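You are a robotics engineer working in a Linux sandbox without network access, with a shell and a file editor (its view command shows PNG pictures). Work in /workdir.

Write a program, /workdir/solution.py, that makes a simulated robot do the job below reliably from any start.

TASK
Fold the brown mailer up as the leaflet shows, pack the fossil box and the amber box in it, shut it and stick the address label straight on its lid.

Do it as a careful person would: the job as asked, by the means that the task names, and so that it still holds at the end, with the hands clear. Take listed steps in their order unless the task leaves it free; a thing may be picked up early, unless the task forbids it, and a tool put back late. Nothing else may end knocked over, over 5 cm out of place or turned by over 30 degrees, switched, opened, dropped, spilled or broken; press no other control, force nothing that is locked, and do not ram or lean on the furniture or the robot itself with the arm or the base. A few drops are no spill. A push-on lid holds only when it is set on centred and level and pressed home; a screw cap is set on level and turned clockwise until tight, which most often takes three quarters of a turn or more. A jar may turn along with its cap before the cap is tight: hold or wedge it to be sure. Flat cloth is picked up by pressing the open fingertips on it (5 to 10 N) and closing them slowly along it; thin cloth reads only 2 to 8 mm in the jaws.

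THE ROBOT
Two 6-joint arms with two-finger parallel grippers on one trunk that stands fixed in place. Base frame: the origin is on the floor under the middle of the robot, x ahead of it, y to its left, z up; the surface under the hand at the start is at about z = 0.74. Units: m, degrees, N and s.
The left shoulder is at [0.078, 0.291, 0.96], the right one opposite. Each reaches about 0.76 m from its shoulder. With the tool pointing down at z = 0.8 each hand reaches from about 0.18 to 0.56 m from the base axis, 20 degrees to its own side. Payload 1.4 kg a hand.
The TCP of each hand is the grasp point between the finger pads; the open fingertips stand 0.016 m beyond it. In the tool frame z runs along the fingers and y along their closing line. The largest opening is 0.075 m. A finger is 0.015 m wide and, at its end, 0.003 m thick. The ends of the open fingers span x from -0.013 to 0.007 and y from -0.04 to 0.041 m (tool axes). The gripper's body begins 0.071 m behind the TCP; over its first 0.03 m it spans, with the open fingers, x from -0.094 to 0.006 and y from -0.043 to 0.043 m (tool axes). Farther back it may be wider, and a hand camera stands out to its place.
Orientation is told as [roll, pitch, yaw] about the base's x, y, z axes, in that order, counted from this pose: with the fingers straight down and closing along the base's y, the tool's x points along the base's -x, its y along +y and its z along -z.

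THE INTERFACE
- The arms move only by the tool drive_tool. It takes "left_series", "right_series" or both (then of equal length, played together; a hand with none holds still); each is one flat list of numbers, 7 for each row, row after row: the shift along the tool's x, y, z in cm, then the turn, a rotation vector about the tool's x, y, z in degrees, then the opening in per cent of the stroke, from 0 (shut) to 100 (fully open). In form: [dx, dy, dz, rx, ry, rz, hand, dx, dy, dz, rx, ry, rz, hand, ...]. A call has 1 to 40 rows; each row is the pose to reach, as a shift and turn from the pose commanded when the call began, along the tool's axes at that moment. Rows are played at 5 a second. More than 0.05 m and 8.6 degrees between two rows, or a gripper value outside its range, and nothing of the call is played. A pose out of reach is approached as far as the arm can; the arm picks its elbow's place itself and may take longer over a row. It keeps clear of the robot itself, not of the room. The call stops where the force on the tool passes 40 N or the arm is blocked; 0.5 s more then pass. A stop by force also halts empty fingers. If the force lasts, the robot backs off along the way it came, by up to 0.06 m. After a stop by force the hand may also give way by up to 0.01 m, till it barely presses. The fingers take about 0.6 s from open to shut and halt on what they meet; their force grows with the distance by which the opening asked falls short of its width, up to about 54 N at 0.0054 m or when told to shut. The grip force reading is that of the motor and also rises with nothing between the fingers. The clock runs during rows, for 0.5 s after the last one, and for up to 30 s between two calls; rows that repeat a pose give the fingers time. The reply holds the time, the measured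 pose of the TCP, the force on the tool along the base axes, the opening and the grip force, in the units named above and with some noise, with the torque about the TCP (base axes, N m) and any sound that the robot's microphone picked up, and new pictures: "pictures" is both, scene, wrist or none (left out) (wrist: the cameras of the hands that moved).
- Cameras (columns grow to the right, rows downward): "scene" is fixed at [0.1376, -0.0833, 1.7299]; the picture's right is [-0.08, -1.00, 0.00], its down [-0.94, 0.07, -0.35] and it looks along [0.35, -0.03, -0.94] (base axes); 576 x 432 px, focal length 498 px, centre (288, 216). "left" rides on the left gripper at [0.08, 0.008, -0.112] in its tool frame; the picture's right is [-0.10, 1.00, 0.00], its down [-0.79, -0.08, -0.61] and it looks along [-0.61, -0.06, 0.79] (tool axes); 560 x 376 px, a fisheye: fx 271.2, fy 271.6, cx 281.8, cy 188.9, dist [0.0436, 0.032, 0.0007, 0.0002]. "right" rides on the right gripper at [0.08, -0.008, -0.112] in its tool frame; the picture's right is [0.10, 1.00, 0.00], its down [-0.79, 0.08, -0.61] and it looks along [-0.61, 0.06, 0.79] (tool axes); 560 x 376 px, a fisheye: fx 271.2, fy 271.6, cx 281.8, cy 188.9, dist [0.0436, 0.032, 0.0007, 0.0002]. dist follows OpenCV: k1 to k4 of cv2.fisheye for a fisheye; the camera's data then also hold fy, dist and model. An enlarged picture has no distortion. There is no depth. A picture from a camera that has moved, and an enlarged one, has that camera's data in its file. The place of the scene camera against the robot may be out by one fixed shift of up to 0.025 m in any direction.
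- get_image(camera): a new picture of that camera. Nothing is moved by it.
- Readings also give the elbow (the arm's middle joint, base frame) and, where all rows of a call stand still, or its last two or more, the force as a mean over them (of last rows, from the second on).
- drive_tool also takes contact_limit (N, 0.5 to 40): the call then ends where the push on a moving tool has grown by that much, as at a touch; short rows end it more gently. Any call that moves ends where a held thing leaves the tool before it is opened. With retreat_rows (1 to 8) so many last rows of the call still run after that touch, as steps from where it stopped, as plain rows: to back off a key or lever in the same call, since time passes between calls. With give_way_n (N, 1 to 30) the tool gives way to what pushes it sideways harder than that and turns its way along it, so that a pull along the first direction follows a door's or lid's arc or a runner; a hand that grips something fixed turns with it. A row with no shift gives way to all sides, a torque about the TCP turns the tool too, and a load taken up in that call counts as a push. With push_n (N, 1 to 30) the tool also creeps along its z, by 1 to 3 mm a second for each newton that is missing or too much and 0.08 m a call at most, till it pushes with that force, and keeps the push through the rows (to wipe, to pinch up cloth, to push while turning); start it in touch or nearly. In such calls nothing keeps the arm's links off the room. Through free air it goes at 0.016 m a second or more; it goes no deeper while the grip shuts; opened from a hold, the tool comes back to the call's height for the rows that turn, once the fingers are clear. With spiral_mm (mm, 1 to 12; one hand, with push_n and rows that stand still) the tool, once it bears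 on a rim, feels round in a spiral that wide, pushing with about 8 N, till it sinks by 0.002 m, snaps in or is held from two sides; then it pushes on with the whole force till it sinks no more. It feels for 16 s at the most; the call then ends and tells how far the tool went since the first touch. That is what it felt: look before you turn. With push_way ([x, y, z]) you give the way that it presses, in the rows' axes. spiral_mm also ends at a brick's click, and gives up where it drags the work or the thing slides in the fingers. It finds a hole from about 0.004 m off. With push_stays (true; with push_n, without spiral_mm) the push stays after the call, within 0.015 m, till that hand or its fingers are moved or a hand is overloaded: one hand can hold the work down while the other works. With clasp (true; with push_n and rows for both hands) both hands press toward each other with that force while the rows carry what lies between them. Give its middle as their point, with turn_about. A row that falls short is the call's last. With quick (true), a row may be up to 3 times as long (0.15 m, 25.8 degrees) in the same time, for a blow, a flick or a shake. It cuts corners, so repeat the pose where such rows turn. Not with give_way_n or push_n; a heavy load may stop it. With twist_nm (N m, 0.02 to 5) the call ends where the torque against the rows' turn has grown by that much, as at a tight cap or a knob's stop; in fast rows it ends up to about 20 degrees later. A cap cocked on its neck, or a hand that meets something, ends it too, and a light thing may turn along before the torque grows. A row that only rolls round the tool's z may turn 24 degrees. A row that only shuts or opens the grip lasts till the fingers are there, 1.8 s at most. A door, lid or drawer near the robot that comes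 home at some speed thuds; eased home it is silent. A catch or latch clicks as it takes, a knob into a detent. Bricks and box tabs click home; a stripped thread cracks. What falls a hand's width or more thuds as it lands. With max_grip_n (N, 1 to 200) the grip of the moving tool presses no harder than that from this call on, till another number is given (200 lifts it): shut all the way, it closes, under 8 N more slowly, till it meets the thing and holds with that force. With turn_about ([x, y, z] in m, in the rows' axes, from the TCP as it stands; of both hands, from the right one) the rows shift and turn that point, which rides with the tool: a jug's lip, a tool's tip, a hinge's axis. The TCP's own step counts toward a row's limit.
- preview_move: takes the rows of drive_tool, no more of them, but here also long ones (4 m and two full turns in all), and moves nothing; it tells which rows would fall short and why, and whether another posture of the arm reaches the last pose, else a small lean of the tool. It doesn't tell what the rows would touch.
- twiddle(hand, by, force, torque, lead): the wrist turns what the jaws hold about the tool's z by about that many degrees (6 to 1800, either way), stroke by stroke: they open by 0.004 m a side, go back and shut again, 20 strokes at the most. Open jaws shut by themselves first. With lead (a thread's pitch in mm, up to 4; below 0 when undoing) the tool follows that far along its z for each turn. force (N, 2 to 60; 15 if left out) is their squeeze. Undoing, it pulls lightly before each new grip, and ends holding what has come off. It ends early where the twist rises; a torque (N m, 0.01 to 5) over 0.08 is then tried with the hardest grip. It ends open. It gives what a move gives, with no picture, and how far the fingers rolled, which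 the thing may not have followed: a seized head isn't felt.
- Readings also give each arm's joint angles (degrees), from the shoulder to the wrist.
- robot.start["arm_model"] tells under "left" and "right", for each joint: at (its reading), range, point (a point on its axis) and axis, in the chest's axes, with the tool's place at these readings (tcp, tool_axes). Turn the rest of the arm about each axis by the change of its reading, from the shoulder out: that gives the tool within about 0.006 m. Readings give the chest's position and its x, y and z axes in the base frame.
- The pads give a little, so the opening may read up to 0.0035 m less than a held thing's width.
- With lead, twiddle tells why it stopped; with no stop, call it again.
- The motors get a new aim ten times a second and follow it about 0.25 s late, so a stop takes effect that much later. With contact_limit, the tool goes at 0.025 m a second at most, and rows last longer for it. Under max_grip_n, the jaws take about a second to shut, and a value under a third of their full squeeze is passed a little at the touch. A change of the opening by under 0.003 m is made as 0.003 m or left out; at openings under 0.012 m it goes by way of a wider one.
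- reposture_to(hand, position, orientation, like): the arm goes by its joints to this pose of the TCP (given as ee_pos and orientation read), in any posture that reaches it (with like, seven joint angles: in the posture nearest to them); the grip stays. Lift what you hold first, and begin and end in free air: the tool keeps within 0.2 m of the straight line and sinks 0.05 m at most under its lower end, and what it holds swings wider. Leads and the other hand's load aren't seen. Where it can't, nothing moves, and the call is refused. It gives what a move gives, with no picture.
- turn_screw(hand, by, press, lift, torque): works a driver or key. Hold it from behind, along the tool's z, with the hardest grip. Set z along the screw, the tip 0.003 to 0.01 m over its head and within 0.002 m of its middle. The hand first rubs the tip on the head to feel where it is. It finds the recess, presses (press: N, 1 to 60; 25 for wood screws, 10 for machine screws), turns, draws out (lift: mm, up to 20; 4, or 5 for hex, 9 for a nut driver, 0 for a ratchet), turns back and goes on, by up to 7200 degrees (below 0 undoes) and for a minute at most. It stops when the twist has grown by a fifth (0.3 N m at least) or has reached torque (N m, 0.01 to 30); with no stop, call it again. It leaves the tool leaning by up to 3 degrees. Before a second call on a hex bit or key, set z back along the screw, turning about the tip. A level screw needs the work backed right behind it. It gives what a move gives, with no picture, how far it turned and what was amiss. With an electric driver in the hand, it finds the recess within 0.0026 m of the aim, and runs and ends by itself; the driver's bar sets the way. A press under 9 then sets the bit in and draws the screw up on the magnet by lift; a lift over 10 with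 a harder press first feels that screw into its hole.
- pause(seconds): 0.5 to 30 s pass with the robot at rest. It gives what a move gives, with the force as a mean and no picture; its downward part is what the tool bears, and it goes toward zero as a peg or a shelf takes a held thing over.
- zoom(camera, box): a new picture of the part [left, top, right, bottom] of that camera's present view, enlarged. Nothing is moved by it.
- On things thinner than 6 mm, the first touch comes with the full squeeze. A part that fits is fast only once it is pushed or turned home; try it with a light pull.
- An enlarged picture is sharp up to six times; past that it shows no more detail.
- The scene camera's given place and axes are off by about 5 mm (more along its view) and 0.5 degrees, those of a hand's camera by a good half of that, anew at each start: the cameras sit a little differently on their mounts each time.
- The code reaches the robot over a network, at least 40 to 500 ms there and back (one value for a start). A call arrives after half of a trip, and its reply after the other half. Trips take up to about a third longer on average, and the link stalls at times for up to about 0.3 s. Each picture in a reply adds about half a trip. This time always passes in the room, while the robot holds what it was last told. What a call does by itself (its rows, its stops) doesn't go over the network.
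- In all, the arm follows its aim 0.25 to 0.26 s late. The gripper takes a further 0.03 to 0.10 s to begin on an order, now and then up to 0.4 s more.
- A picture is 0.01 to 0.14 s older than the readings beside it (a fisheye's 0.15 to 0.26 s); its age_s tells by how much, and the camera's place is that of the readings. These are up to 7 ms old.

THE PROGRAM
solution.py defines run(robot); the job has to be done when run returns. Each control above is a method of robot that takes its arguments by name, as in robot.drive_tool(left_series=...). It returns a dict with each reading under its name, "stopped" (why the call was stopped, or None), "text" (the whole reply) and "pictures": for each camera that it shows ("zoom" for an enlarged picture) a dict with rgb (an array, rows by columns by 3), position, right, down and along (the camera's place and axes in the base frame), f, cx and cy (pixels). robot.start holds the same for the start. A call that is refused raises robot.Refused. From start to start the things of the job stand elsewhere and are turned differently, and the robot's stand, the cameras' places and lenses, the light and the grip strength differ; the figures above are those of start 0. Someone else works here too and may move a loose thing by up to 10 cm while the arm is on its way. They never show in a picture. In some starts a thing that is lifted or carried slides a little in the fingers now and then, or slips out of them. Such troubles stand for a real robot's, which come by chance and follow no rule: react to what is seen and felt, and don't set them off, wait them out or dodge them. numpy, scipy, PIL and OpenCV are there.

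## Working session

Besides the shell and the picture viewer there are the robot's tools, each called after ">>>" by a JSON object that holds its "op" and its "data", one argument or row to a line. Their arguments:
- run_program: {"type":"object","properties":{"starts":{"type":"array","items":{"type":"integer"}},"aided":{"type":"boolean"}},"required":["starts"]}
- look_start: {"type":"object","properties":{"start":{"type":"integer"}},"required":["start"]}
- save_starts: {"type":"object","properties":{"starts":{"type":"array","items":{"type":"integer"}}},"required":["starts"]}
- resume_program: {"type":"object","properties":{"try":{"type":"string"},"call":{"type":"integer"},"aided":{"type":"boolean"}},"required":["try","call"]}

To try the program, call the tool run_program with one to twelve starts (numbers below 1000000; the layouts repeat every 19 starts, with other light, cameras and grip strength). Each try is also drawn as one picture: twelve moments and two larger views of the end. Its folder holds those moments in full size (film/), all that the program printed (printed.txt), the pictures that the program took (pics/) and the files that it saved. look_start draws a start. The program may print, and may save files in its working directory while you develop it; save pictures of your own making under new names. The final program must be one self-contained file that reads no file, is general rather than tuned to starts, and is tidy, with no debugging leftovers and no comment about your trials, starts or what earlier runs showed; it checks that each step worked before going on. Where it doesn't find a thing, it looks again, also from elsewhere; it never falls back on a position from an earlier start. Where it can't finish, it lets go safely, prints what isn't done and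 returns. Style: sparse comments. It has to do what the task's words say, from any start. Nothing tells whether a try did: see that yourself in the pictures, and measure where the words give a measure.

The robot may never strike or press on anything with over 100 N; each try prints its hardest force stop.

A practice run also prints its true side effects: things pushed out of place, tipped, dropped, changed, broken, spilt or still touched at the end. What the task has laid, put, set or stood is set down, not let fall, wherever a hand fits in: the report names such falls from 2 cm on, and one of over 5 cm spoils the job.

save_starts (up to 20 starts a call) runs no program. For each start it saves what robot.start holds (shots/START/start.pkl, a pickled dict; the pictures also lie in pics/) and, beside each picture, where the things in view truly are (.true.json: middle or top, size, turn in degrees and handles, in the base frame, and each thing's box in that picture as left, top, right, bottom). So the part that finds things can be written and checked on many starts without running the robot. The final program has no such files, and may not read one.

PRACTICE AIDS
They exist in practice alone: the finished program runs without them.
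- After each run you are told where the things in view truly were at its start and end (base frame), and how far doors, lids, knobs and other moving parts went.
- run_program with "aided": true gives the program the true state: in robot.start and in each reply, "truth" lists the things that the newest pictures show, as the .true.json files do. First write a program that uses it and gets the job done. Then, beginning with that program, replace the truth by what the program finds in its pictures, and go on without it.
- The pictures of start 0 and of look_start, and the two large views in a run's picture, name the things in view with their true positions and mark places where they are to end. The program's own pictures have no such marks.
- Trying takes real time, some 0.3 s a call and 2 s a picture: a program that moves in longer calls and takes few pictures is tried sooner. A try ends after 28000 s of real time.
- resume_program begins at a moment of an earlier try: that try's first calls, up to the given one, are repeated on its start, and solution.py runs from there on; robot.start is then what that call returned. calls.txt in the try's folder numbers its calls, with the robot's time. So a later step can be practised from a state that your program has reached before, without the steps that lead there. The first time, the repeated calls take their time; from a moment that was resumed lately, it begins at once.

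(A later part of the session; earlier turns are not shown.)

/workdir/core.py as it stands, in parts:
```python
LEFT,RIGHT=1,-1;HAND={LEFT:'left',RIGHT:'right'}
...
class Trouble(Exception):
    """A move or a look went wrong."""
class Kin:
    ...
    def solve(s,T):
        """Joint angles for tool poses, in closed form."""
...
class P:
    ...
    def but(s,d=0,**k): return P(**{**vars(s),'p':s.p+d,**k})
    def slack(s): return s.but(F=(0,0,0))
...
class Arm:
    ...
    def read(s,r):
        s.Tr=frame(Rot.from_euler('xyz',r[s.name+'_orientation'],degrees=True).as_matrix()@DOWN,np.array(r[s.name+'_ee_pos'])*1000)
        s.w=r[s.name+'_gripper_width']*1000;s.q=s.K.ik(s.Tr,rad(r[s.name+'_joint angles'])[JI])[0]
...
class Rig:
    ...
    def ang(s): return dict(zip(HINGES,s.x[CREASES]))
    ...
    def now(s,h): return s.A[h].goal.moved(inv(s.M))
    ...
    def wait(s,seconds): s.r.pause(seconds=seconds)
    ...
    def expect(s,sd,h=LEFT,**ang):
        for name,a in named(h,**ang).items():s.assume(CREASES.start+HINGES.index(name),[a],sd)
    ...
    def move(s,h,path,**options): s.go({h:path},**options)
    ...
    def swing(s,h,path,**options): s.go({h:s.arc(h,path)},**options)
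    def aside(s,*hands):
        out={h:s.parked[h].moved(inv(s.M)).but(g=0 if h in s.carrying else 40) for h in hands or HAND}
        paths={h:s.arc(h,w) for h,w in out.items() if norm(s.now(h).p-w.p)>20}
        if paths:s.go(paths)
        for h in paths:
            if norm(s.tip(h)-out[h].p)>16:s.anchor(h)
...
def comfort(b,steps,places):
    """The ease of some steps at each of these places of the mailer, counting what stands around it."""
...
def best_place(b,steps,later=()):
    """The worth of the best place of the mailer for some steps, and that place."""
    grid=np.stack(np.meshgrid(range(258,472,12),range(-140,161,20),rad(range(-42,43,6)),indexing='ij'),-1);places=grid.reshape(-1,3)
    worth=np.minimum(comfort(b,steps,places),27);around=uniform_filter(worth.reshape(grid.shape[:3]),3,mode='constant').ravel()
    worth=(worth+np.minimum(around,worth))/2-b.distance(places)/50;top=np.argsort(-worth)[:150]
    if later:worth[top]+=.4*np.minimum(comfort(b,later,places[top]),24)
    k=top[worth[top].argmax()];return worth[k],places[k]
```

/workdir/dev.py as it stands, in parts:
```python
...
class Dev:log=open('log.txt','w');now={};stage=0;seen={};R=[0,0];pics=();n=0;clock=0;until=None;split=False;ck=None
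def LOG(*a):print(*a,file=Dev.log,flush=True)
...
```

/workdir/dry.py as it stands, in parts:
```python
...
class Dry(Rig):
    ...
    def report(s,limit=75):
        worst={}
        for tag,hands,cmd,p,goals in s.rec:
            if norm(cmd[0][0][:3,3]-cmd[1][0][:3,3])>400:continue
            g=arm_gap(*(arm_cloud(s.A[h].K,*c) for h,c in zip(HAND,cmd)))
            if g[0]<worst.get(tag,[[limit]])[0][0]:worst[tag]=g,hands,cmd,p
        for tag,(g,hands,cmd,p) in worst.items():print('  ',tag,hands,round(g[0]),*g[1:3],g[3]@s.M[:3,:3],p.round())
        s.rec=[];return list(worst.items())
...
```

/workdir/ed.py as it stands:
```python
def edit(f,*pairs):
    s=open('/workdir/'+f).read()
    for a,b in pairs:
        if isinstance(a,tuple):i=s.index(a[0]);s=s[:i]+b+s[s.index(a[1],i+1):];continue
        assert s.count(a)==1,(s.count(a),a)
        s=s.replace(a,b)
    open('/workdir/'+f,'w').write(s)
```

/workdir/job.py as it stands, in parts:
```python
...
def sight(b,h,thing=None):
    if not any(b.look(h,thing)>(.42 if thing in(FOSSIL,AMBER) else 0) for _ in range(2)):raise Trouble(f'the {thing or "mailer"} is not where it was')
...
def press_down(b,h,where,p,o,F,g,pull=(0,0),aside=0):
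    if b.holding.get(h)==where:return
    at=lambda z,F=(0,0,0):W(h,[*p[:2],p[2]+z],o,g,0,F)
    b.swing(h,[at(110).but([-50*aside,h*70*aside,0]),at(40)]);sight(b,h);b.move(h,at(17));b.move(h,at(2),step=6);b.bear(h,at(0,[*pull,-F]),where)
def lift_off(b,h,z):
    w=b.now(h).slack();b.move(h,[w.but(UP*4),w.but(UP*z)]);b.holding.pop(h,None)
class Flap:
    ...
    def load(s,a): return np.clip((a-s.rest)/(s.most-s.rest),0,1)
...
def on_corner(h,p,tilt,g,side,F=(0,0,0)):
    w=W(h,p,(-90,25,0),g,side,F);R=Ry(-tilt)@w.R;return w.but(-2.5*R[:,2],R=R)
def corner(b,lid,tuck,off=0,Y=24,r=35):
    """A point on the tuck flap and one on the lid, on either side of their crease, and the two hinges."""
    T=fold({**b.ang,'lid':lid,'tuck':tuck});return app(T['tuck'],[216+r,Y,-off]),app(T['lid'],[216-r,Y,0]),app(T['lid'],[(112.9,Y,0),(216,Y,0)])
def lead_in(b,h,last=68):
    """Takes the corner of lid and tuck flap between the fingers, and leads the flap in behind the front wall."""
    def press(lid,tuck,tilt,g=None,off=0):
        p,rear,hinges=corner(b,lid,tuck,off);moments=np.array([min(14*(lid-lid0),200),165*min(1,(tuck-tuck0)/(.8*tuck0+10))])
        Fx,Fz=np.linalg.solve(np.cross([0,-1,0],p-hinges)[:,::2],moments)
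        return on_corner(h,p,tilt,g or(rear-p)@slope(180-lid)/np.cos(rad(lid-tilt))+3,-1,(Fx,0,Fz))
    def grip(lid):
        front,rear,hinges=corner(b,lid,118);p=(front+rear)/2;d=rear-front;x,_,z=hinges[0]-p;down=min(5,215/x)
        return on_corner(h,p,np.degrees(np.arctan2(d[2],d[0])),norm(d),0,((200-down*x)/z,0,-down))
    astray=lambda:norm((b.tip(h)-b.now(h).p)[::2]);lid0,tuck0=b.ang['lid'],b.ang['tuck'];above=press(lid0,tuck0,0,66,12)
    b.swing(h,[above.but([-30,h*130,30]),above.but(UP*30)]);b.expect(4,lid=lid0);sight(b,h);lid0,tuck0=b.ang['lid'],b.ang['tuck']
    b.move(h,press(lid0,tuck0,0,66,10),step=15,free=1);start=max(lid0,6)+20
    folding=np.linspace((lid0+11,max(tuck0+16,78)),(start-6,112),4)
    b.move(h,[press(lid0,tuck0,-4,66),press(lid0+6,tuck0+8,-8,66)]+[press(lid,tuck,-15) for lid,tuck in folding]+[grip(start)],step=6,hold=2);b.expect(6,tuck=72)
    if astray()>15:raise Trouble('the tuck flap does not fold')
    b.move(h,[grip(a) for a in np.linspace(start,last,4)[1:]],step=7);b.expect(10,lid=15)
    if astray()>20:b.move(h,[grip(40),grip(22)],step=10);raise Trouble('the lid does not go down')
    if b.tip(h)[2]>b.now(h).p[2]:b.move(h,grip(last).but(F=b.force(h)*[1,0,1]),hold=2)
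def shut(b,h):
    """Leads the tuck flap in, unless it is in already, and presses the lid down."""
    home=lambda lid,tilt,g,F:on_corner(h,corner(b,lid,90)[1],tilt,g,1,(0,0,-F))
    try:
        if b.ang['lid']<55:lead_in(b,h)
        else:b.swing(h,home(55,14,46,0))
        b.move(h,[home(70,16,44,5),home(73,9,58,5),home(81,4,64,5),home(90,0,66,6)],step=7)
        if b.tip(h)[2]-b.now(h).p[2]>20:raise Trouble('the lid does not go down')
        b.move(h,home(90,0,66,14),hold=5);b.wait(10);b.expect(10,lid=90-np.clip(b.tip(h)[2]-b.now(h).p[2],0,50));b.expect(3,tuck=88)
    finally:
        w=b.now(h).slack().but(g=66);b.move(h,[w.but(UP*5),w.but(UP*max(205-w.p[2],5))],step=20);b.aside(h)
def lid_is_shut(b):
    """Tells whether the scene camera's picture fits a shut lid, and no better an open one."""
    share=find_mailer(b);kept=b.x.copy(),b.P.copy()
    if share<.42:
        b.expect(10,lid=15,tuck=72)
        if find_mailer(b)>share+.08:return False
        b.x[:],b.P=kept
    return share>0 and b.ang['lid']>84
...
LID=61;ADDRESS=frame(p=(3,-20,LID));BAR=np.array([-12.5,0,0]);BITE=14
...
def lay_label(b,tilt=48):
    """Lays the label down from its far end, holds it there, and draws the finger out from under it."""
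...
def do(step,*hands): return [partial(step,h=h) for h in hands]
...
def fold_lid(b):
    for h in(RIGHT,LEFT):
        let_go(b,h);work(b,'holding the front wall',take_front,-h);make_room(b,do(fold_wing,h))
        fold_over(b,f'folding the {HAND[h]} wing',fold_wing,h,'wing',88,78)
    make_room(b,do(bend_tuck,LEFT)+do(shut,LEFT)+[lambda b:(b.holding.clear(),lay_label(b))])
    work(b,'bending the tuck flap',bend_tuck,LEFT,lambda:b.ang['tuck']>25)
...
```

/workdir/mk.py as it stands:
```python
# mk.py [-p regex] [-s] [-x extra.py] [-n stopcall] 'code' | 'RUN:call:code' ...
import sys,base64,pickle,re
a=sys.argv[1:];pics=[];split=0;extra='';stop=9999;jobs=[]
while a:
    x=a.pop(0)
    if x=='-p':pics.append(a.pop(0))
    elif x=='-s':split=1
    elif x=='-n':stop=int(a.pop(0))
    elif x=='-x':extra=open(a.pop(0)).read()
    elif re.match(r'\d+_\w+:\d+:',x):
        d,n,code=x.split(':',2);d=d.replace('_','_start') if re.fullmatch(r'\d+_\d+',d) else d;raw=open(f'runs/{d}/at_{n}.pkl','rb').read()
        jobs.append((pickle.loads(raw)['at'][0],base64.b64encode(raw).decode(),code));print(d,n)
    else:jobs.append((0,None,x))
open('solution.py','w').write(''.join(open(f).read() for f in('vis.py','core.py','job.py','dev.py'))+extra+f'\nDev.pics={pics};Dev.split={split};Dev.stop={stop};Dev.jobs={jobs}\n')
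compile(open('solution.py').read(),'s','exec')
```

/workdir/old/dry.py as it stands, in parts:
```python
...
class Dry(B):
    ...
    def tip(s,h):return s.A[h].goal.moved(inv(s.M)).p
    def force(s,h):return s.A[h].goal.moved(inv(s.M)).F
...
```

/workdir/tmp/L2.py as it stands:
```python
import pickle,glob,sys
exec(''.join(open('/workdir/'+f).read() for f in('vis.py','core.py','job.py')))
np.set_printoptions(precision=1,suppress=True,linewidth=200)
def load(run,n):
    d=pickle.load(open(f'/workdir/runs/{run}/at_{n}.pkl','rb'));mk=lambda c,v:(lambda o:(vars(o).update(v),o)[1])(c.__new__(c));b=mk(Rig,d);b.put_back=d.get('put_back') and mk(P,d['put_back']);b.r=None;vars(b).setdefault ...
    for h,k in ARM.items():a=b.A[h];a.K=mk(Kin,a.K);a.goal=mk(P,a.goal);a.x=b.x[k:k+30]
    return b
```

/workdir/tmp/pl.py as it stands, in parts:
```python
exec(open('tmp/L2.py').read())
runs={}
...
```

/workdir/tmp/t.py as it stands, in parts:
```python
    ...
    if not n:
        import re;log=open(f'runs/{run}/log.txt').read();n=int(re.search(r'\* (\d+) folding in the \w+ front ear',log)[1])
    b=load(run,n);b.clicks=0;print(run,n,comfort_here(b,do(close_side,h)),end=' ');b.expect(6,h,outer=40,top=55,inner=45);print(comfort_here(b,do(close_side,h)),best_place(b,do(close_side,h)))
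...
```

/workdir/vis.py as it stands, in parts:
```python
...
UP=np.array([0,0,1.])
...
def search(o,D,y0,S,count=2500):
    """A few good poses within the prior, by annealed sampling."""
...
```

```bash
cd /workdir; cut -c1-200 runs/097_start229/log.txt | sed 's/  */ /g;s/\. / /g;s/wingL.*//'
```

```text
* STAGE 8 call 467 t 1378.6 shut_lid
 468 let_go<free_hands r [-59 -47 39.] err [ 0.2 0 -2.6] F [-0.3 -0.3 1.3] w 35.5
 469 let_go<free_hands r [-59 -77 106.] err [-1.2 0.9 -0.6] F [ 0.1 -0.2 0.3] w 35.5
 L 471 scene 184/0.49 [395 13 32.] err [-11.4 1.7 0.5] tuck=40 
 472 lead_in<shut l [ 44 25 231.] err [ 0.5 -1.5 -1.5] F [-0 0.5 0.7] w 66.0 tuck=42 
 L 473 left 77/0.44 [395 13 31.] err [-11.1 1.8 0.5] tip [-0.2 0.1 1.4] tuck=40(42) 
 474 lead_in<shut l [ 42 25 200.] err [-0.4 -1.7 0.2] F [0.1 0.3 0.1] w 66.0 tuck=42 
 475 lead_in<shut l [ 8 25 126.] err [-5.3 9.3 -7.2] F [ 0.8 -0.5 -2.8] w 38.9 tuck=60 lid=52 
 476 lead_in<shut l [-25 25 78.] err [-1.2 9.9 -9.8] F [ 0.5 -0.3 -0.2] w 38.8 tuck=57 lid=83 
 477 shut<step l [-14 25 65.] err [ 4.7 10.4 3.7] F [ -0.2 -3 -10.2] w 64.3 tuck=30 lid=87 
 478 shut<step l [-14 25 65.] err [3.5 8.1 3.7] F [ -0 -2.6 -17.8] w 64.3 tuck=21 lid=87 
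 480 shut<step l [-14 25 205.] err [5.2 0.4 0.9] F [-1.1 -0.1 0.1] w 64.4 tuck=34 lid=54 
 L 482 scene 150/0.38 [414 30 25.] err [-12.9 0.6 0.4] lid=59 tuck=88 
 L 484 scene 153/0.38 [416 31 25.] err [-11.4 1.9 0.4] lid=58 tuck=88 
 L 485 scene 137/0.34 [396 21 25.] err [-31.4 -7.6 0.4] lid=40 tuck=65 
 L 487 scene 142/0.35 [396 22 25.] err [-31.5 -6.8 0.4] lid=40 tuck=64 
* 487 shutting the lid NOT OK [414 30 25.] lid=59 tuck=88 
 488 shut<step l [ -1 25 103.] err [-3 1.5 -0.4] F [ 0.9 -0.6 -0.9] w 46.4 lid=74 tuck=37 
 489 shut<step l [-14 25 65.] err [ 0.7 13.5 2.8] F [ 0.8 -3.4 -10.8] w 66.6 tuck=36 lid=87 
 490 shut<step l [-14 25 65.] err [ 0.2 11.3 2.8] F [ 0.9 -3 -18.4] w 66.8 tuck=30 lid=87 
 492 shut<step l [-14 25 205.] err [5.1 0.8 2.4] F [-0.6 -0.4 -0.6] w 67.0 tuck=37 lid=54 
 L 494 scene 164/0.41 [418 31 24.] err [-12.3 1.3 0.3] lid=59 tuck=88 
 L 496 scene 157/0.39 [418 32 24.] err [-11.8 1.6 0.3] lid=59 tuck=88 
 L 497 scene FAILED 99/0.25 [418 31 24.] err [-12.3 1.3 0.3] lid=15 tuck=72 
 L 499 scene 153/0.38 [399 24 24.] err [-30.9 -6.1 0.4] lid=41 tuck=64 
* 499 shutting the lid NOT OK [418 31 24.] lid=59 tuck=88 
 500 shut<step l [ -1 25 103.] err [-2.2 0.1 -0.9] F [ 0.4 -0 -0 ] w 45.9 lid=75 tuck=37 
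 501 shut<step l [-14 25 65.] err [-0.2 10.5 2.8] F [ 0.9 -2.8 -10.1] w 67.0 tuck=35 lid=87 
 502 shut<step l [-14 25 65.] err [-0.7 8.7 2.6] F [ 1 -2.5 -17.9] w 67.0 tuck=29 lid=87 
 504 shut<step l [-14 25 205.] err [4.7 2.2 2 ] F [-0.5 -0.6 -0.7] w 67.2 tuck=37 lid=54 
 L 506 scene 157/0.39 [420 30 25.] err [-12.3 2.2 0.2] lid=60 tuck=88 
 L 508 scene 166/0.41 [420 31 25.] err [-12.1 2.6 0.2] lid=58 tuck=88 
 L 509 scene 145/0.37 [400 21 25.] err [-32 -6.9 0.3] lid=41 tuck=64 
 L 511 scene 142/0.36 [401 22 25.] err [-31.4 -6.3 0.4] lid=41 tuck=63 
* 511 shutting the lid NOT OK [420 30 25.] lid=60 tuck=88 
 512 shut<step l [ -1 25 103.] err [-0.5 1.8 1 ] F [ 0.6 -0.7 -1.1] w 46.9 lid=74 tuck=37 
 513 shut<step l [-14 25 65.] err [ 0.7 10.6 2.8] F [ 0.7 -2.8 -10.1] w 66.6 tuck=36 
 514 shut<step l [-14 25 65.] err [0.1 8.5 2.9] F [ 0.8 -2.5 -17.8] w 66.8 tuck=29 
 516 shut<step l [-14 25 205.] err [4.6 1.2 0.9] F [-0.7 -0.3 -0.1] w 67.0 tuck=37 lid=54 
 L 518 scene 160/0.40 [425 28 25.] err [-13.4 2.5 0.6] lid=59 tuck=88 
 L 520 scene 160/0.40 [426 29 25.] err [-12.5 2.9 0.6] lid=58 tuck=88 
 L 521 scene 126/0.32 [407 20 25.] err [-31.1 -5.8 0.6] lid=40 tuck=73 
 L 523 scene 118/0.30 [407 20 25.] err [-30.7 -6 0.6] lid=40 tuck=73 
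* 523 shutting the lid NOT OK [425 28 25.] lid=59 tuck=88 
* END 523 Unfinished('shutting the lid') [('rest', 1116), ('shut_lid', 1028), ('attempt', 1108), ('attempt', 637)]
* truth 
```

```bash
cd /workdir; python3 - <<'E'
from ed import edit
edit('job.py',
(("def lead_in(b,h,last=68):","def lid_is_shut"),'''def lead_in(b,h,last=68):
    """Takes the corner of lid and tuck flap between the fingers, and leads the flap in behind the front wall."""
    def press(lid,tuck,tilt,g,moments=(0,0),off=0):
        p,_,hinges=corner(b,lid,tuck,off);Fx,Fz=np.linalg.solve(np.cross([0,-1,0],p-hinges)[:,::2],moments);return on_corner(h,p,tilt,g,-1,(Fx,0,Fz))
    def grip(lid):
        front,rear,hinges=corner(b,lid,118);p=(front+rear)/2;d=rear-front;x,_,z=hinges[0]-p;down=min(4.5,200/x)
        return on_corner(h,p,np.degrees(np.arctan2(d[2],d[0])),norm(d),0,((200-down*x)/z,0,-down))
    clear=lambda off:press(b.ang['lid'],b.ang['tuck'],0,66,off=off);astray=lambda:norm((b.tip(h)-b.now(h).p)[::2])
    b.swing(h,[clear(12).but([-30,h*130,30]),clear(12).but(UP*30)]);b.expect(4,lid=b.ang['lid']);sight(b,h);b.move(h,clear(10),step=15,free=1)
    a0=b.ang['tuck'];lid=b.ang['lid']+12;first=[clear(0),press(lid,a0+10,0,66,(170,45))]
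    b.move(h,first+[press(lid,a,(60-a)/3,66-(a-60)/5,(170,165*min(1,(a-a0)/(.8*a0+10)))) for a in np.linspace(a0+25,112,4)],step=6,hold=2)
    b.move(h,grip(lid),step=7,hold=3);b.expect(6,tuck=70)
    if astray()>15:raise Trouble('the tuck flap does not fold')
    b.move(h,[grip(a) for a in np.linspace(lid,last,5)[1:]],step=7);b.expect(10,lid=15)
    if astray()>20:b.move(h,[grip(40),grip(22)],step=10);raise Trouble('the lid does not go down')
    if b.tip(h)[2]>b.now(h).p[2]:b.move(h,grip(last).but(F=b.force(h)*[1,0,1]),hold=2)
def steady(b,h):
    """Holds the mailer down by a fingertip on its side wall."""
    press_down(b,h,'side wall',(-20,83,LID+1),(0,15,-38),14,0,(0,-1.5),1)
    if b.tip(h)[2]<LID-8:raise Trouble('the finger slips off the side wall')
def shut(b,h):
    """Leads the tuck flap in, unless it is in already, and presses the lid down."""
    home=lambda lid,tilt,g,F:on_corner(h,corner(b,lid,90)[1],tilt,g,1,(0,0,-F))
    if b.ang['lid']<55:steady(b,-h)
    try:
        if b.ang['lid']<55:lead_in(b,h)
        else:b.swing(h,home(55,14,46,0))
        b.move(h,[home(70,16,44,5),home(73,9,58,5),home(81,4,64,5),home(90,0,66,6)],step=7)
        if b.tip(h)[2]-b.now(h).p[2]>20:raise Trouble('the lid does not go down')
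        b.move(h,home(90,0,66,14),hold=5);b.wait(10);b.expect(10,lid=90-np.clip(b.tip(h)[2]-b.now(h).p[2],0,50));b.expect(3,tuck=88)
    finally:
        w=b.now(h).slack().but(g=66);b.move(h,[w.but(UP*5),w.but(UP*max(205-w.p[2],5))],step=20);b.aside(h)
        if -h in b.holding:b.move(-h,b.now(-h).slack().but([0,-h*25,40]));b.aside(-h)
'''),
("do(bend_tuck,LEFT)+do(shut,LEFT)+[lambda b:(b.holding.clear(),lay_label(b))]","do(bend_tuck,LEFT)+do(shut,LEFT)+[lay_label]"),
("b.expect(10,lid=15,tuck=72)","b.expect(10,lid=15,tuck=70)"),
("if -h in b.holding:b.move(-h,b.now(-h).slack().but([0,-h*25,40]));b.aside(-h)","if -h in b.holding:lift_off(b,-h,30);b.aside(-h)"),
)
E
cat > tmp/reh.py <<'E'
exec(open('tmp/L2.py').read());exec(open('dry.py').read())
for run in('094_start229','094_start226','094_start228','094_start200','094_start232'):
    n=int(re.search(r'(\d+) folding the left wing ok',open(f'runs/{run}/log.txt').read())[1]);b=load(run,n)
    steps=do(bend_tuck,LEFT)+do(shut,LEFT)+[lay_label];w,p=best_place(b,steps);print(run,round(w),p*[1,1,57.3],comfort(b,steps,p[None]))
b=load('094_start229',471);d=Dry(b);d.check_pinch=lambda *a:1;d.tip=lambda h:d.now(h).p;d.force=lambda h:d.now(h).F;shut(d,1);d.report()
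E
python3 tmp/reh.py
```

```text
094_start229 25 [402.  20.  30.] [36.]
094_start226 25 [414.  60.  30.] [36.]
094_start228 24 [390.   0.  30.] [36.]
094_start200 25 [414.  60.  30.] [33.6]
094_start232 25 [402.  20.  30.] [36.]
```

```bash
cd /workdir; cut -c1-260 dry.py; python3 mk.py -p 'lead_in|^shut' '094_229:467:rest(b,8,9)'
```

```text
# offline run of the steps with ideal arms: arm-arm gap on commanded poses, card clearance
from scipy.spatial import cKDTree
OUT=np.array([(4,16),(-6,16),(-9,14.4),(-17,5.6),(-28,-10),(-60,-28),(-95,-40),(-95,-55),(4,-55),(4,16)],float)
_f=np.vstack([densify(OUT,6),[(x,z) for x in range(-92,4,10) for z in range(-52,16,10) if cv2.pointPolygonTest(OUT.astype('f4'),(x,z),False)>0]])
def boxpts(x,y,z,st=12):
    G=np.stack(np.meshgrid(*[np.linspace(a,b,int(abs(b-a)/st)+2) for a,b in(x,y,z)]),-1).reshape(-1,3)
    return G[np.any([(G[:,i]==v) for i,r in enumerate((x,y,z)) for v in r],0)]
BODY=np.vstack([boxpts((-94,6),(-43,43),(-101,-55))]);MOTOR=boxpts((-76,-12),(-32,32),(-131,-101))
CAMERA=np.vstack([boxpts((0,75),(-6,6),(-122,-108)),boxpts((72,98),(-22,22),(-128,-100))])
def hand_cloud(g):
    F=np.vstack([np.c_[_f[:,0],s*(g/2+t*(3+(16-_f[:,1])*.3)),_f[:,1]] for s in(1,-1) for t in(0,1)])
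    return {'tip':F[F[:,2]>4],'fing':F[F[:,2]<=4],'body':BODY,'motor':MOTOR,'cam':CAMERA}
def arm_cloud(K,T,g):
    q=K.solve(T);_,Pt,A=K.fk(q);o={k:(app(T,v),0) for k,v in hand_cloud(g).items()}
    c=app(T,[-44,0,-166]);o['w5']=(densify([c+A[4]*45,c-A[4]*20],8),32);o['w6']=(densify([app(T,[-44,0,-131]),c],8),32);o['w4']=(densify([Pt[3]+A[3]*20,Pt[3]-A[3]*20],8),35);o['l4']=(densify([Pt[3],Pt[4]],8),30)
    o['fore']=(densify([Pt[2],Pt[3]],12),40);return o
def arm_gap(a,b):
    best=(999,)
    for k,(p,r) in a.items():
        t=cKDTree(p)
        for j,(q,u) in b.items():
            d,i=t.query(q,distance_upper_bound=best[0]+r+u+1);m=d.argmin()
            if d[m]-r-u<best[0]:best=(d[m]-r-u,k,j,unit(p[i[m]]-q[m]))
    return best
class Dry(Rig):
    def __init__(s,b):
        vars(s).update(vars(b));s.rec=[];s.r=type('R',(),dict(Refused=KeyError,pause=lambda **k:0))
    def play(s,rows,**k):
        f=sys._getframe(1)
        while f.f_code.co_name in('move','swing','go','<lambda>','play'):f=f.f_back
        for i in range(len(next(iter(rows.values())))):
            for h,R in rows.items():s.A[h].cmd,s.A[h].goal=R[i]
            s.rec.append((f.f_code.co_name+'<'+f.f_back.f_code.co_name,list(rows),[(s.A[h].cmd,s.A[h].goal.g) for h in HAND],s.now(next(iter(rows))).p,[s.A[h].goal for h in HAND]))
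        for h in rows:a=s.A[h];a.q=a.qd;a.Tr=a.K.fk(a.q)[0];a.w=a.goal.g or 3
    def look(s,*a):return 1
    survey=check_pinch=look
    def report(s,limit=75):
        worst={}
        for tag,hands,cmd,p,goals in s.rec:
            if norm(cmd[0][0][:3,3]-cmd[1][0][:3,3])>400:continue
            g=arm_gap(*(arm_cloud(s.A[h].K,*c) for h,c in zip(HAND,cmd)))
            if g[0]<worst.get(tag,[[limit]])[0][0]:worst[tag]=g,hands,cmd,p
        for tag,(g,hands,cmd,p) in worst.items():print('  ',tag,hands,round(g[0]),*g[1:3],g[3]@s.M[:3,:3],p.round())
        s.rec=[];return list(worst.items())
from scipy.ndimage import distance_transform_edt as edt
DIST=[edt(MAP[::4,::4]!=i) for i in range(len(NAMES))]
def card_gaps(Pm,T):
    o={}
    for i,n in enumerate(NAMES):
        q=app(inv(T[n]),Pm);c=np.round(q[:,:2]+[130,225]).astype(int);cc=np.clip(c,0,[424,449])
        o[n]=np.hypot(DIST[i][cc[:,0],cc[:,1]]+norm(c-cc,axis=1),np.maximum(abs(q[:,2]-1.4)-1.4,0))
    return o
class Swept(Dry):
    """Clearance during swings only."""
    def arc(s,h,path):s.swinging=True;return Rig.arc(s,h,path)
    swinging=False;worst={}
    def play(s,rows,**k):
        Dry.play(s,rows);tag=s.rec[-1][0];s.rec=[];T=fold(s.ang)
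        for h,R in rows.items():
            for _,w in(R[3:] if s.swinging else R[::2]):
                for part,(pts,r) in arm_cloud(s.A[h].K,w.T(),w.g).items():
                    if part!='tip':s.note((tag,part,'room'),gap(pts,s.obstacles+TRUNK[:1])-r,s,h,w)
                    if not s.swinging and part in('tip','fing','body'):continue
                    for n,d in card_gaps(app(inv(s.M),pts),T).items():s.note((tag,part,n),d.min()-r,s,h,w)
        s.swinging=False
    def note(s,key,d,b,h,w):
        if d<s.limit and d<s.worst.get(key,[99])[0]:s.worst[key]=(round(float(d)),h,app(inv(s.M),w.p).round().tolist(),s.k)
    limit=14
094_start229 467
```

>>> {"op": "resume_program", "data": {
  "try": "094_start229",
  "call": 467,
  "aided": true
}}

```text
start 229: the program ran to its end; ended at 1466 s after 25 calls; force stops 0; side effects: none; picture: runs/098_start229/film.png
truly, at the start (base frame, m): brown mailer middle [0.402, 0.004, 0.741], turned -125.0 degrees; fossil box middle [0.434, 0.348, 0.753], turned 109.0 degrees; brown mailer inside top [0.405, 0.002, 0.743], turned -125.0 degrees; amber box middle [0.525, 0.379, 0.753], turned 109.0 degrees; address label middle [0.468, -0.306, 0.815], turned -56.0 degrees; brown mailer right front ear middle [0.274, -0.035, 0.741], turned to -0.0 degrees (shut 90.0, open 0.0); brown mailer right outer wall middle [0.336, -0.09, 0.741], turned to -0.0 degrees (shut 90.0, open 0.0); brown mailer right wall top middle [0.317, -0.117, 0.741], turned to 0.0 degrees (shut 90.0, open 0.0); brown mailer left front ear middle [0.396, 0.139, 0.741], turned to -0.0 degrees (shut 90.0, open 0.0); brown mailer right inner wall middle [0.298, -0.143, 0.741], turned to 0.0 degrees (shut 90.0, open 0.0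); brown mailer front wall middle [0.334, 0.052, 0.741], turned to 0.0 degrees (shut 90.0, open 0.0); brown mailer left outer wall middle [0.469, 0.099, 0.741], turned to -0.0 degrees (shut 90.0, open 0.0); brown mailer left wall top middle [0.487, 0.126, 0.741], turned to 0.0 degrees (shut 90.0, open 0.0); brown mailer right back ear middle [0.408, -0.13, 0.741], turned to 0.0 degrees (shut 90.0, open 0.0); brown mailer left inner wall middle [0.506, 0.152, 0.741], turned to 0.0 degrees (shut 90.0, open 0.0); brown mailer back wall middle [0.47, -0.044, 0.741], turned to -0.0 degrees (shut 90.0, open 0.0)
truly, at the end (base frame, m): brown mailer middle [0.406, 0.011, 0.741], turned -59.0 degrees; address label middle [0.468, -0.306, 0.815], turned -56.0 degrees; swap tray middle [0.481, 0.368, 0.746], turned 107.0 degrees
truly, parts that move: brown mailer right front ear turns from 90 (shut) to 0 (open) degrees: -0 at the start, -0 to 90.1 on the way, 89.5 at the end; brown mailer right outer wall turns from 90 (shut) to 0 (open) degrees: -0 at the start, -0 to 90.4 on the way, 89.6 at the end; brown mailer right wall top turns from 90 (shut) to 0 (open) degrees: 0 at the start, 0 to 80.7 on the way, 80.7 at the end; brown mailer left front ear turns from 90 (shut) to 0 (open) degrees: -0 at the start, -0 to -0 on the way, -0 at the end; brown mailer right inner wall turns from 90 (shut) to 0 (open) degrees: 0 at the start, 0 to 98.7 on the way, 98.5 at the end; brown mailer front wall turns from 90 (shut) to 0 (open) degrees: 0 at the start, 0 to 90 on the way, 89.3 at the end; brown mailer left outer wall turns from 90 (shut) to 0 (open) degrees: -0 at the start, -0 to 89.6 on the way, 89.6 at the end; brown mailer left wall top turns from 90 (shut) to 0 (open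) degrees: 0 at the start, 0 to 80.4 on the way, 80.4 at the end
```

```bash
cd /workdir; cut -c1-200 runs/098_start229/log.txt | sed 's/  */ /g;s/\. / /g;s/wingL.*//'
```

```text
* STAGE 8 call 467 t 1378.6 shut_lid
 468 let_go<free_hands r [-59 -47 39.] err [ 0.6 0.2 -2.2] F [-0.3 -0.3 1.2] w 35.5
 469 let_go<free_hands r [-59 -77 106.] err [-1.3 0.8 -0.5] F [ 0.1 -0.2 0.2] w 35.5
 L 471 scene 195/0.51 [395 13 32.] err [-11.1 2.4 0.7] tuck=40 
 472 press_down<steady r [-20 -83 102.] err [-0.7 1.1 -1.7] F [-0.1 -0.5 0.7] w 0.0
 L 473 right 247/0.53 [395 13 32.] err [-10.8 2.2 0.9] tip [ 0.4 -1.4 0 ] tuck=40(42) 
 474 press_down<steady r [-20 -83 79.] err [-0.1 0.7 -0.7] F [-0.1 -0.3 0.3] w 0.0
 475 press_down<steady r [-20 -83 64.] err [-0.4 0.7 0.5] F [ 0.1 -0.1 -0.2] w 0.0
 476 bear<press_down r [-20 -83 62.] err [0.2 1.4 0.8] F [ -0.1 1.2 -14.1] w 0.0
 477 lead_in<shut l [ 44 25 231.] err [ 0.1 -2.7 -0 ] F [0 0.5 0.3] w 66.0 wingR=91 tuck=42 
 L 478 left 91/0.52 [395 13 32.] err [-10.6 2 0.8] tip [0.8 0.3 1.3] tuck=40(42) 
 479 lead_in<shut l [ 44 25 200.] err [-0.6 -1.1 -3.2] F [0.1 0.6 1.3] w 66.0 tuck=42 wingR=91 
 480 lead_in<shut l [ 6 25 146.] err [ 1.2 0.9 -4.3] F [ 0.9 0.3 -3.4] w 54.6 tuck=123 lid=7 
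 481 lead_in<shut l [ 26 25 136.] err [ 2.6 1 -3.9] F [-1.2 0.2 -3.3] w 38.9 tuck=129 lid=6 
 482 lead_in<shut l [-25 25 78.] err [4.4 1.8 2.3] F [-0.8 -0.3 -3 ] w 39.3 wingR=91 tuck=130 lid=63 
 483 lead_in<shut l [-25 25 78.] err [ 2.1 1.8 -1.6] F [-1.7 0.3 -2.1] w 39.3 wingR=91 tuck=128 lid=67 
 484 shut<step l [-14 25 65.] err [ 7 2.9 -0.8] F [-1.3 -0.1 -5.3] w 66.8 wingR=91 lid=91 tuck=88 
 485 shut<step l [-14 25 65.] err [ 6.1 1.7 -0.7] F [ -1.2 0 -13.3] w 66.8 wingR=91 lid=91 tuck=88 
 487 shut<step l [-14 25 205.] err [ 7.5 -0.9 -0.2] F [-1.4 0.4 0.8] w 66.8 wingR=91 lid=91 tuck=88 
 489 lift_off<shut r [-20 -83 92.] err [-0.6 1.7 -0.2] F [-0 -0.4 0.2] w 0.0
 L 491 scene 237/0.51 [396 11 32.] err [-10.4 0.1 0.8] lid=95 tuck=87 
* 491 shutting the lid ok [396 11 32.] lid=95 tuck=87 
* ALL DONE 491 1464.3
* truth 
```

```bash
cd /workdir; cat > tmp/inj4.py <<'E'
_lead=lead_in
def lead_in(b,h):
    if not isinstance(b,Rehearsal) and not getattr(Dev,'led',0):
        Dev.led=1;LOG('* INJECT early release');_lead(b,h,30);raise Trouble('injected')
    _lead(b,h)
E
python3 mk.py -p 'lead_in|^shut' -x tmp/inj4.py '094_229:467:rest(b,8,9)'
```

```text
094_start229 467
```

>>> {"op": "resume_program", "data": {
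  "try": "094_start229",
  "call": 467,
  "aided": true
}}

```text
start 229: the program ran to its end; ended at 1578 s after 65 calls; force stops 0; side effects: none; picture: runs/099_start229/film.png
truly, at the start (base frame, m): brown mailer middle [0.402, 0.004, 0.741], turned -125.0 degrees; fossil box middle [0.434, 0.348, 0.753], turned 109.0 degrees; brown mailer inside top [0.405, 0.002, 0.743], turned -125.0 degrees; amber box middle [0.525, 0.379, 0.753], turned 109.0 degrees; address label middle [0.468, -0.306, 0.815], turned -56.0 degrees; brown mailer right front ear middle [0.274, -0.035, 0.741], turned to -0.0 degrees (shut 90.0, open 0.0); brown mailer right outer wall middle [0.336, -0.09, 0.741], turned to -0.0 degrees (shut 90.0, open 0.0); brown mailer right wall top middle [0.317, -0.117, 0.741], turned to 0.0 degrees (shut 90.0, open 0.0); brown mailer left front ear middle [0.396, 0.139, 0.741], turned to -0.0 degrees (shut 90.0, open 0.0); brown mailer right inner wall middle [0.298, -0.143, 0.741], turned to 0.0 degrees (shut 90.0, open 0.0); brown mailer front wall middle [0.334, 0.052, 0.741], turned to 0.0 degrees (shut 90.0, open 0.0); brown mailer left outer wall middle [0.469, 0.099, 0.741], turned to -0.0 degrees (shut 90.0, open 0.0); brown mailer left wall top middle [0.487, 0.126, 0.741], turned to 0.0 degrees (shut 90.0, open 0.0); brown mailer right back ear middle [0.408, -0.13, 0.741], turned to 0.0 degrees (shut 90.0, open 0.0); brown mailer left inner wall middle [0.506, 0.152, 0.741], turned to 0.0 degrees (shut 90.0, open 0.0); brown mailer back wall middle [0.47, -0.044, 0.741], turned to -0.0 degrees (shut 90.0, open 0.0)
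truly, at the end (base frame, m): brown mailer middle [0.361, -0.004, 0.741], turned -55.0 degrees; address label middle [0.468, -0.306, 0.815], turned -56.0 degrees; swap tray middle [0.481, 0.368, 0.746], turned 107.0 degrees
truly, parts that move: brown mailer right front ear turns from 90 (shut) to 0 (open) degrees: -0 at the start, -0 to 90.1 on the way, 89.5 at the end; brown mailer right outer wall turns from 90 (shut) to 0 (open) degrees: -0 at the start, -0 to 90.4 on the way, 89.6 at the end; brown mailer right wall top turns from 90 (shut) to 0 (open) degrees: 0 at the start, 0 to 81.6 on the way, 81.6 at the end; brown mailer left front ear turns from 90 (shut) to 0 (open) degrees: -0 at the start, -0 to -0 on the way, -0 at the end; brown mailer right inner wall turns from 90 (shut) to 0 (open) degrees: 0 at the start, 0 to 98.7 on the way, 97.6 at the end; brown mailer front wall turns from 90 (shut) to 0 (open) degrees: 0 at the start, 0 to 90 on the way, 89.2 at the end; brown mailer left outer wall turns from 90 (shut) to 0 (open) degrees: -0 at the start, -0 to 89.6 on the way, 89.6 at the end; brown mailer left wall top turns from 90 (shut) to 0 (open) degrees: 0 at the start, 0 to 80.5 on the way, 80.5 at the end
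shutting the lid: injected
shutting the lid: the lid does not go down
```

```bash
cd /workdir; cut -c1-200 runs/099_start229/log.txt | sed 's/  */ /g;s/\. / /g;s/wingL.*//;s/wingR=91//' | tail -n +13
```

```text
 479 lead_in<lead_in l [ 42 25 200.] err [-0.5 -1.1 0.6] F [ 0.1 0.2 -0.1] w 66.0 tuck=42  
 480 lead_in<lead_in l [ 5 25 145.] err [ 0.9 0.8 -5.4] F [ 1.1 0.5 -2.9] w 54.6 tuck=124 lid=7 
 481 lead_in<lead_in l [ 25 25 136.] err [ 3.4 0.8 -4.2] F [-1.2 0.2 -3.1] w 38.9 tuck=130 lid=5 
 482 lead_in<lead_in l [ 3 25 123.] err [ 8.2 0.4 -2 ] F [-1.5 0.3 -2.5] w 38.9 tuck=133 lid=20  
 483 shut<step l [ 3 25 205.] err [ 1.6 -1 -0.1] F [-0.3 0.2 0.2] w 66.5 tuck=74  lid=6 
 485 lift_off<shut r [-20 -83 92.] err [-1.4 0.7 -2 ] F [ 0 -0.3 0.6] w 0.0
* TROUBLE 486 shutting the lid : injected ['step', 'shut']
 L 487 scene 171/0.49 [395 12 32.] err [-9.7 1.5 0.7] lid=8 tuck=72 
 L 489 scene 164/0.47 [393 15 32.] err [-11.8 3.8 0.6] lid=8 tuck=73 
 490 press_down<steady r [-20 -83 102.] err [-0.3 -0.7 1.2] F [ 0.3 0.4 -0.5] w 0.0
 L 491 right 264/0.57 [397 12 32.] err [-7.9 1 0.9] tip [ 0 -1.3 1.8] lid=10(6) tuck=73(74) 
 492 press_down<steady r [-20 -83 79.] err [ 1.5 -0.8 0.2] F [-0.2 0.1 0 ] w 0.0
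 493 press_down<steady r [-20 -83 64.] err [ 1 -1.1 0.2] F [-0.1 0.2 -0.1] w 0.0
 494 bear<press_down r [-20 -83 62.] err [ 1.8 -1.3 0.2] F [ -0.2 1.7 -14 ] w 0.0
 495 lead_in<lead_in l [ 5 25 213.] err [ 0.7 -0.8 -1.6] F [-0 0.4 0.7] w 65.5  tuck=74 lid=6 
 L 496 left 78/0.50 [397 12 32.] err [-7.6 0.9 0.8] tip [ 0.2 -0.1 0.3] lid=9(6) tuck=73(74) 
 497 lead_in<lead_in l [ 6 25 181.] err [-0.4 -0.2 -1.1] F [0.1 0.2 0.5] w 65.5 tuck=74  lid=6 
 498 lead_in<lead_in l [ -8 25 136.] err [ 3.9 0.3 -3.9] F [-0.1 0.3 -1.9] w 55.1 tuck=118 lid=4 
 499 lead_in<lead_in l [ 13 25 130.] err [ 2.3 6.9 -10.6] F [-0.7 0.2 -0.9] w 37.9 tuck=141 lid=7 
 500 lead_in<lead_in l [-25 25 78.] err [5.8 1.2 6 ] F [-0.4 -0.9 -4.4] w 38.2 lid=35 tuck=136 
 501 lead_in<lead_in l [-25 25 78.] err [4.7 0.5 4.7] F [-0.9 -0.5 -5.7] w 38.6 lid=36 tuck=136 
 502 shut<step l [-14 25 65.] err [32.9 -0.3 29.4] F [ -2.8 -4.7 -16 ] w 64.6 lid=24 
 503 shut<step l [-14 25 205.] err [6.4 1.4 0.9] F [-1 -0.3 -0.1] w 67.2 tuck=80  lid=14 
 505 lift_off<shut r [-20 -83 92.] err [-2.1 -0.5 -1 ] F [0.4 0.2 0.1] w 0.0
* TROUBLE 506 shutting the lid : the lid does not go down ['step']
 L 507 scene 146/0.43 [361 -4 35.] err [-8.2 1.9 1 ] lid=16 tuck=70 
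 L 509 scene 169/0.46 [359 -6 35.] err [-10.1 0.2 0.9] lid=15 tuck=71 
 510 press_down<steady r [-20 -83 102.] err [ 0.5 -1.9 -0.9] F [-0 0.4 0.1] w 0.0
 L 511 right 243/0.53 [361 -5 35.] err [-8.2 1 1 ] tip [ 1.9 -1.6 0.8] lid=16(14) tuck=76(80) 
 512 press_down<steady r [-20 -83 79.] err [ 1.3 -2.5 -0.6] F [-0.1 0.5 0 ] w 0.0
 513 press_down<steady r [-20 -83 64.] err [ 0.9 -1.4 -0.9] F [-0.2 0.2 0.2] w 0.0
 514 bear<press_down r [-20 -83 62.] err [ 0.2 -6 -6.2] F [ -0.2 2.2 -12.3] w 0.0
 515 lead_in<lead_in l [ -9 25 204.] err [ 0.8 -2.3 -0.2] F [-0.1 0.5 0.4] w 66.1 tuck=80  lid=14 
 L 516 left 69/0.45 [361 -5 35.] err [-8.5 1.3 1 ] tip [ 0.4 -0.7 -0.6] lid=16(14) tuck=75(80) 
 517 lead_in<lead_in l [ -9 25 173.] err [-0.5 0.5 -0 ] F [ 0.1 -0.1 -0.1] w 66.1 tuck=80 lid=14 
 518 lead_in<lead_in l [-16 25 128.] err [ 1.1 3.5 -4.6] F [ 0.5 -0.1 -1.6] w 55.4 tuck=121 lid=22 
 519 lead_in<lead_in l [ 5 25 125.] err [ 0.5 7.9 -7.3] F [-0.3 -0.1 -1.7] w 37.7 tuck=138 lid=22 
 520 lead_in<lead_in l [-25 25 78.] err [2 6.7 0.5] F [ 0.6 -1.7 -4 ] w 38.1 tuck=137 lid=62 
 521 lead_in<lead_in l [-25 25 78.] err [ 1.5 6.4 -1 ] F [ 1 -1.4 -4.8] w 38.2 tuck=137 lid=64 
 522 shut<step l [-14 25 65.] err [7.4 5.1 0 ] F [-1.4 -0.8 -6.5] w 64.3 lid=91  tuck=88 
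 523 shut<step l [-14 25 65.] err [5.9 4.1 0 ] F [ -1.2 -0.6 -14.4] w 64.3 lid=91  tuck=88 
 525 shut<step l [-14 25 205.] err [ 4.5 -0.2 1.7] F [-0.9 -0.1 -0.3] w 64.3  tuck=88 lid=91 
 527 lift_off<shut r [-20 -83 92.] err [-1.5 0.4 -1.4] F [ 0.1 -0.2 0.5] w 0.0
 L 529 scene 213/0.48 [354 -4 36.] err [-7.3 -0.2 0.5] lid=89 tuck=85 
 L 531 scene 178/0.39 [348 -2 35.] err [-13.1 2 0.4] lid=89 tuck=84 
* 531 shutting the lid ok [354 -4 36.] lid=89 tuck=85 
* ALL DONE 531 1574.0
* truth 
```

```bash
cd /workdir; python3 - <<'E'
from ed import edit
edit('job.py',
(("    a0=b.ang['tuck'];lid=b.ang['lid']+12;first","    if astray()>15"),'''    a0=b.ang['tuck'];lid=b.ang['lid']+12;moment=lambda a:165*min(1,(a-a0)/(.8*a0+10));first=[clear(0),press(lid,a0+10,0,66,(170,45))]
    b.move(h,first+[press(lid,a,(60-a)/3,66-(a-60)/5,(170,moment(a))) for a in np.linspace(a0+25,110,4)],step=6,hold=2)
    lid+=11;b.move(h,[press(lid,110,-10,54,(200,.9*moment(110))),grip(lid+2)],step=7,hold=3);b.expect(6,tuck=70)
'''),
("np.linspace(lid,last,5)[1:]","np.linspace(lid,last,4)[1:]"),
("(0,15,-38),14,0,(0,-1.5),1)\n    if b.tip(h)[2]<LID-8","(0,15,-38),14,0,(0,-1.5),1)\n    if b.tip(h)[2]<LID-10"),
)
E
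python3 mk.py -p 'lead_in|^shut' -x tmp/inj4.py '094_229:467:rest(b,8,9)'
```

```text
094_start229 467
```

>>> {"op": "resume_program", "data": {
  "try": "094_start229",
  "call": 467,
  "aided": true
}}

```text
start 229: the program ran to its end; ended at 1625 s after 82 calls; force stops 0; side effects: none; picture: runs/100_start229/film.png
truly, at the start (base frame, m): brown mailer middle [0.402, 0.004, 0.741], turned -125.0 degrees; fossil box middle [0.434, 0.348, 0.753], turned 109.0 degrees; brown mailer inside top [0.405, 0.002, 0.743], turned -125.0 degrees; amber box middle [0.525, 0.379, 0.753], turned 109.0 degrees; address label middle [0.468, -0.306, 0.815], turned -56.0 degrees; brown mailer right front ear middle [0.274, -0.035, 0.741], turned to -0.0 degrees (shut 90.0, open 0.0); brown mailer right outer wall middle [0.336, -0.09, 0.741], turned to -0.0 degrees (shut 90.0, open 0.0); brown mailer right wall top middle [0.317, -0.117, 0.741], turned to 0.0 degrees (shut 90.0, open 0.0); brown mailer left front ear middle [0.396, 0.139, 0.741], turned to -0.0 degrees (shut 90.0, open 0.0); brown mailer right inner wall middle [0.298, -0.143, 0.741], turned to 0.0 degrees (shut 90.0, open 0.0); brown mailer front wall middle [0.334, 0.052, 0.741], turned to 0.0 degrees (shut 90.0, open 0.0); brown mailer left outer wall middle [0.469, 0.099, 0.741], turned to -0.0 degrees (shut 90.0, open 0.0); brown mailer left wall top middle [0.487, 0.126, 0.741], turned to 0.0 degrees (shut 90.0, open 0.0); brown mailer right back ear middle [0.408, -0.13, 0.741], turned to 0.0 degrees (shut 90.0, open 0.0); brown mailer left inner wall middle [0.506, 0.152, 0.741], turned to 0.0 degrees (shut 90.0, open 0.0); brown mailer back wall middle [0.47, -0.044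, 0.741], turned to -0.0 degrees (shut 90.0, open 0.0)
truly, at the end (base frame, m): brown mailer middle [0.381, 0.005, 0.741], turned -46.0 degrees; address label middle [0.468, -0.306, 0.815], turned -56.0 degrees; swap tray middle [0.481, 0.368, 0.746], turned 107.0 degrees
truly, parts that move: brown mailer right front ear turns from 90 (shut) to 0 (open) degrees: -0 at the start, -0 to 90.1 on the way, 89.5 at the end; brown mailer right outer wall turns from 90 (shut) to 0 (open) degrees: -0 at the start, -0 to 90.4 on the way, 89.5 at the end; brown mailer right wall top turns from 90 (shut) to 0 (open) degrees: 0 at the start, 0 to 92.7 on the way, 91.5 at the end; brown mailer left front ear turns from 90 (shut) to 0 (open) degrees: -0 at the start, -0 to -0 on the way, -0 at the end; brown mailer right inner wall turns from 90 (shut) to 0 (open) degrees: 0 at the start, 0 to 98.7 on the way, 87.8 at the end; brown mailer front wall turns from 90 (shut) to 0 (open) degrees: 0 at the start, 0 to 90 on the way, 89.2 at the end; brown mailer left outer wall turns from 90 (shut) to 0 (open) degrees: -0 at the start, -0 to 89.6 on the way, 89.6 at the end; brown mailer left wall top turns from 90 (shut) to 0 (open) degrees: 0 at the start, 0 to 80.4 on the way, 80.4 at the end
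shutting the lid: the tuck flap does not fold
shutting the lid: the tuck flap does not fold
shutting the lid: the tuck flap does not fold
```

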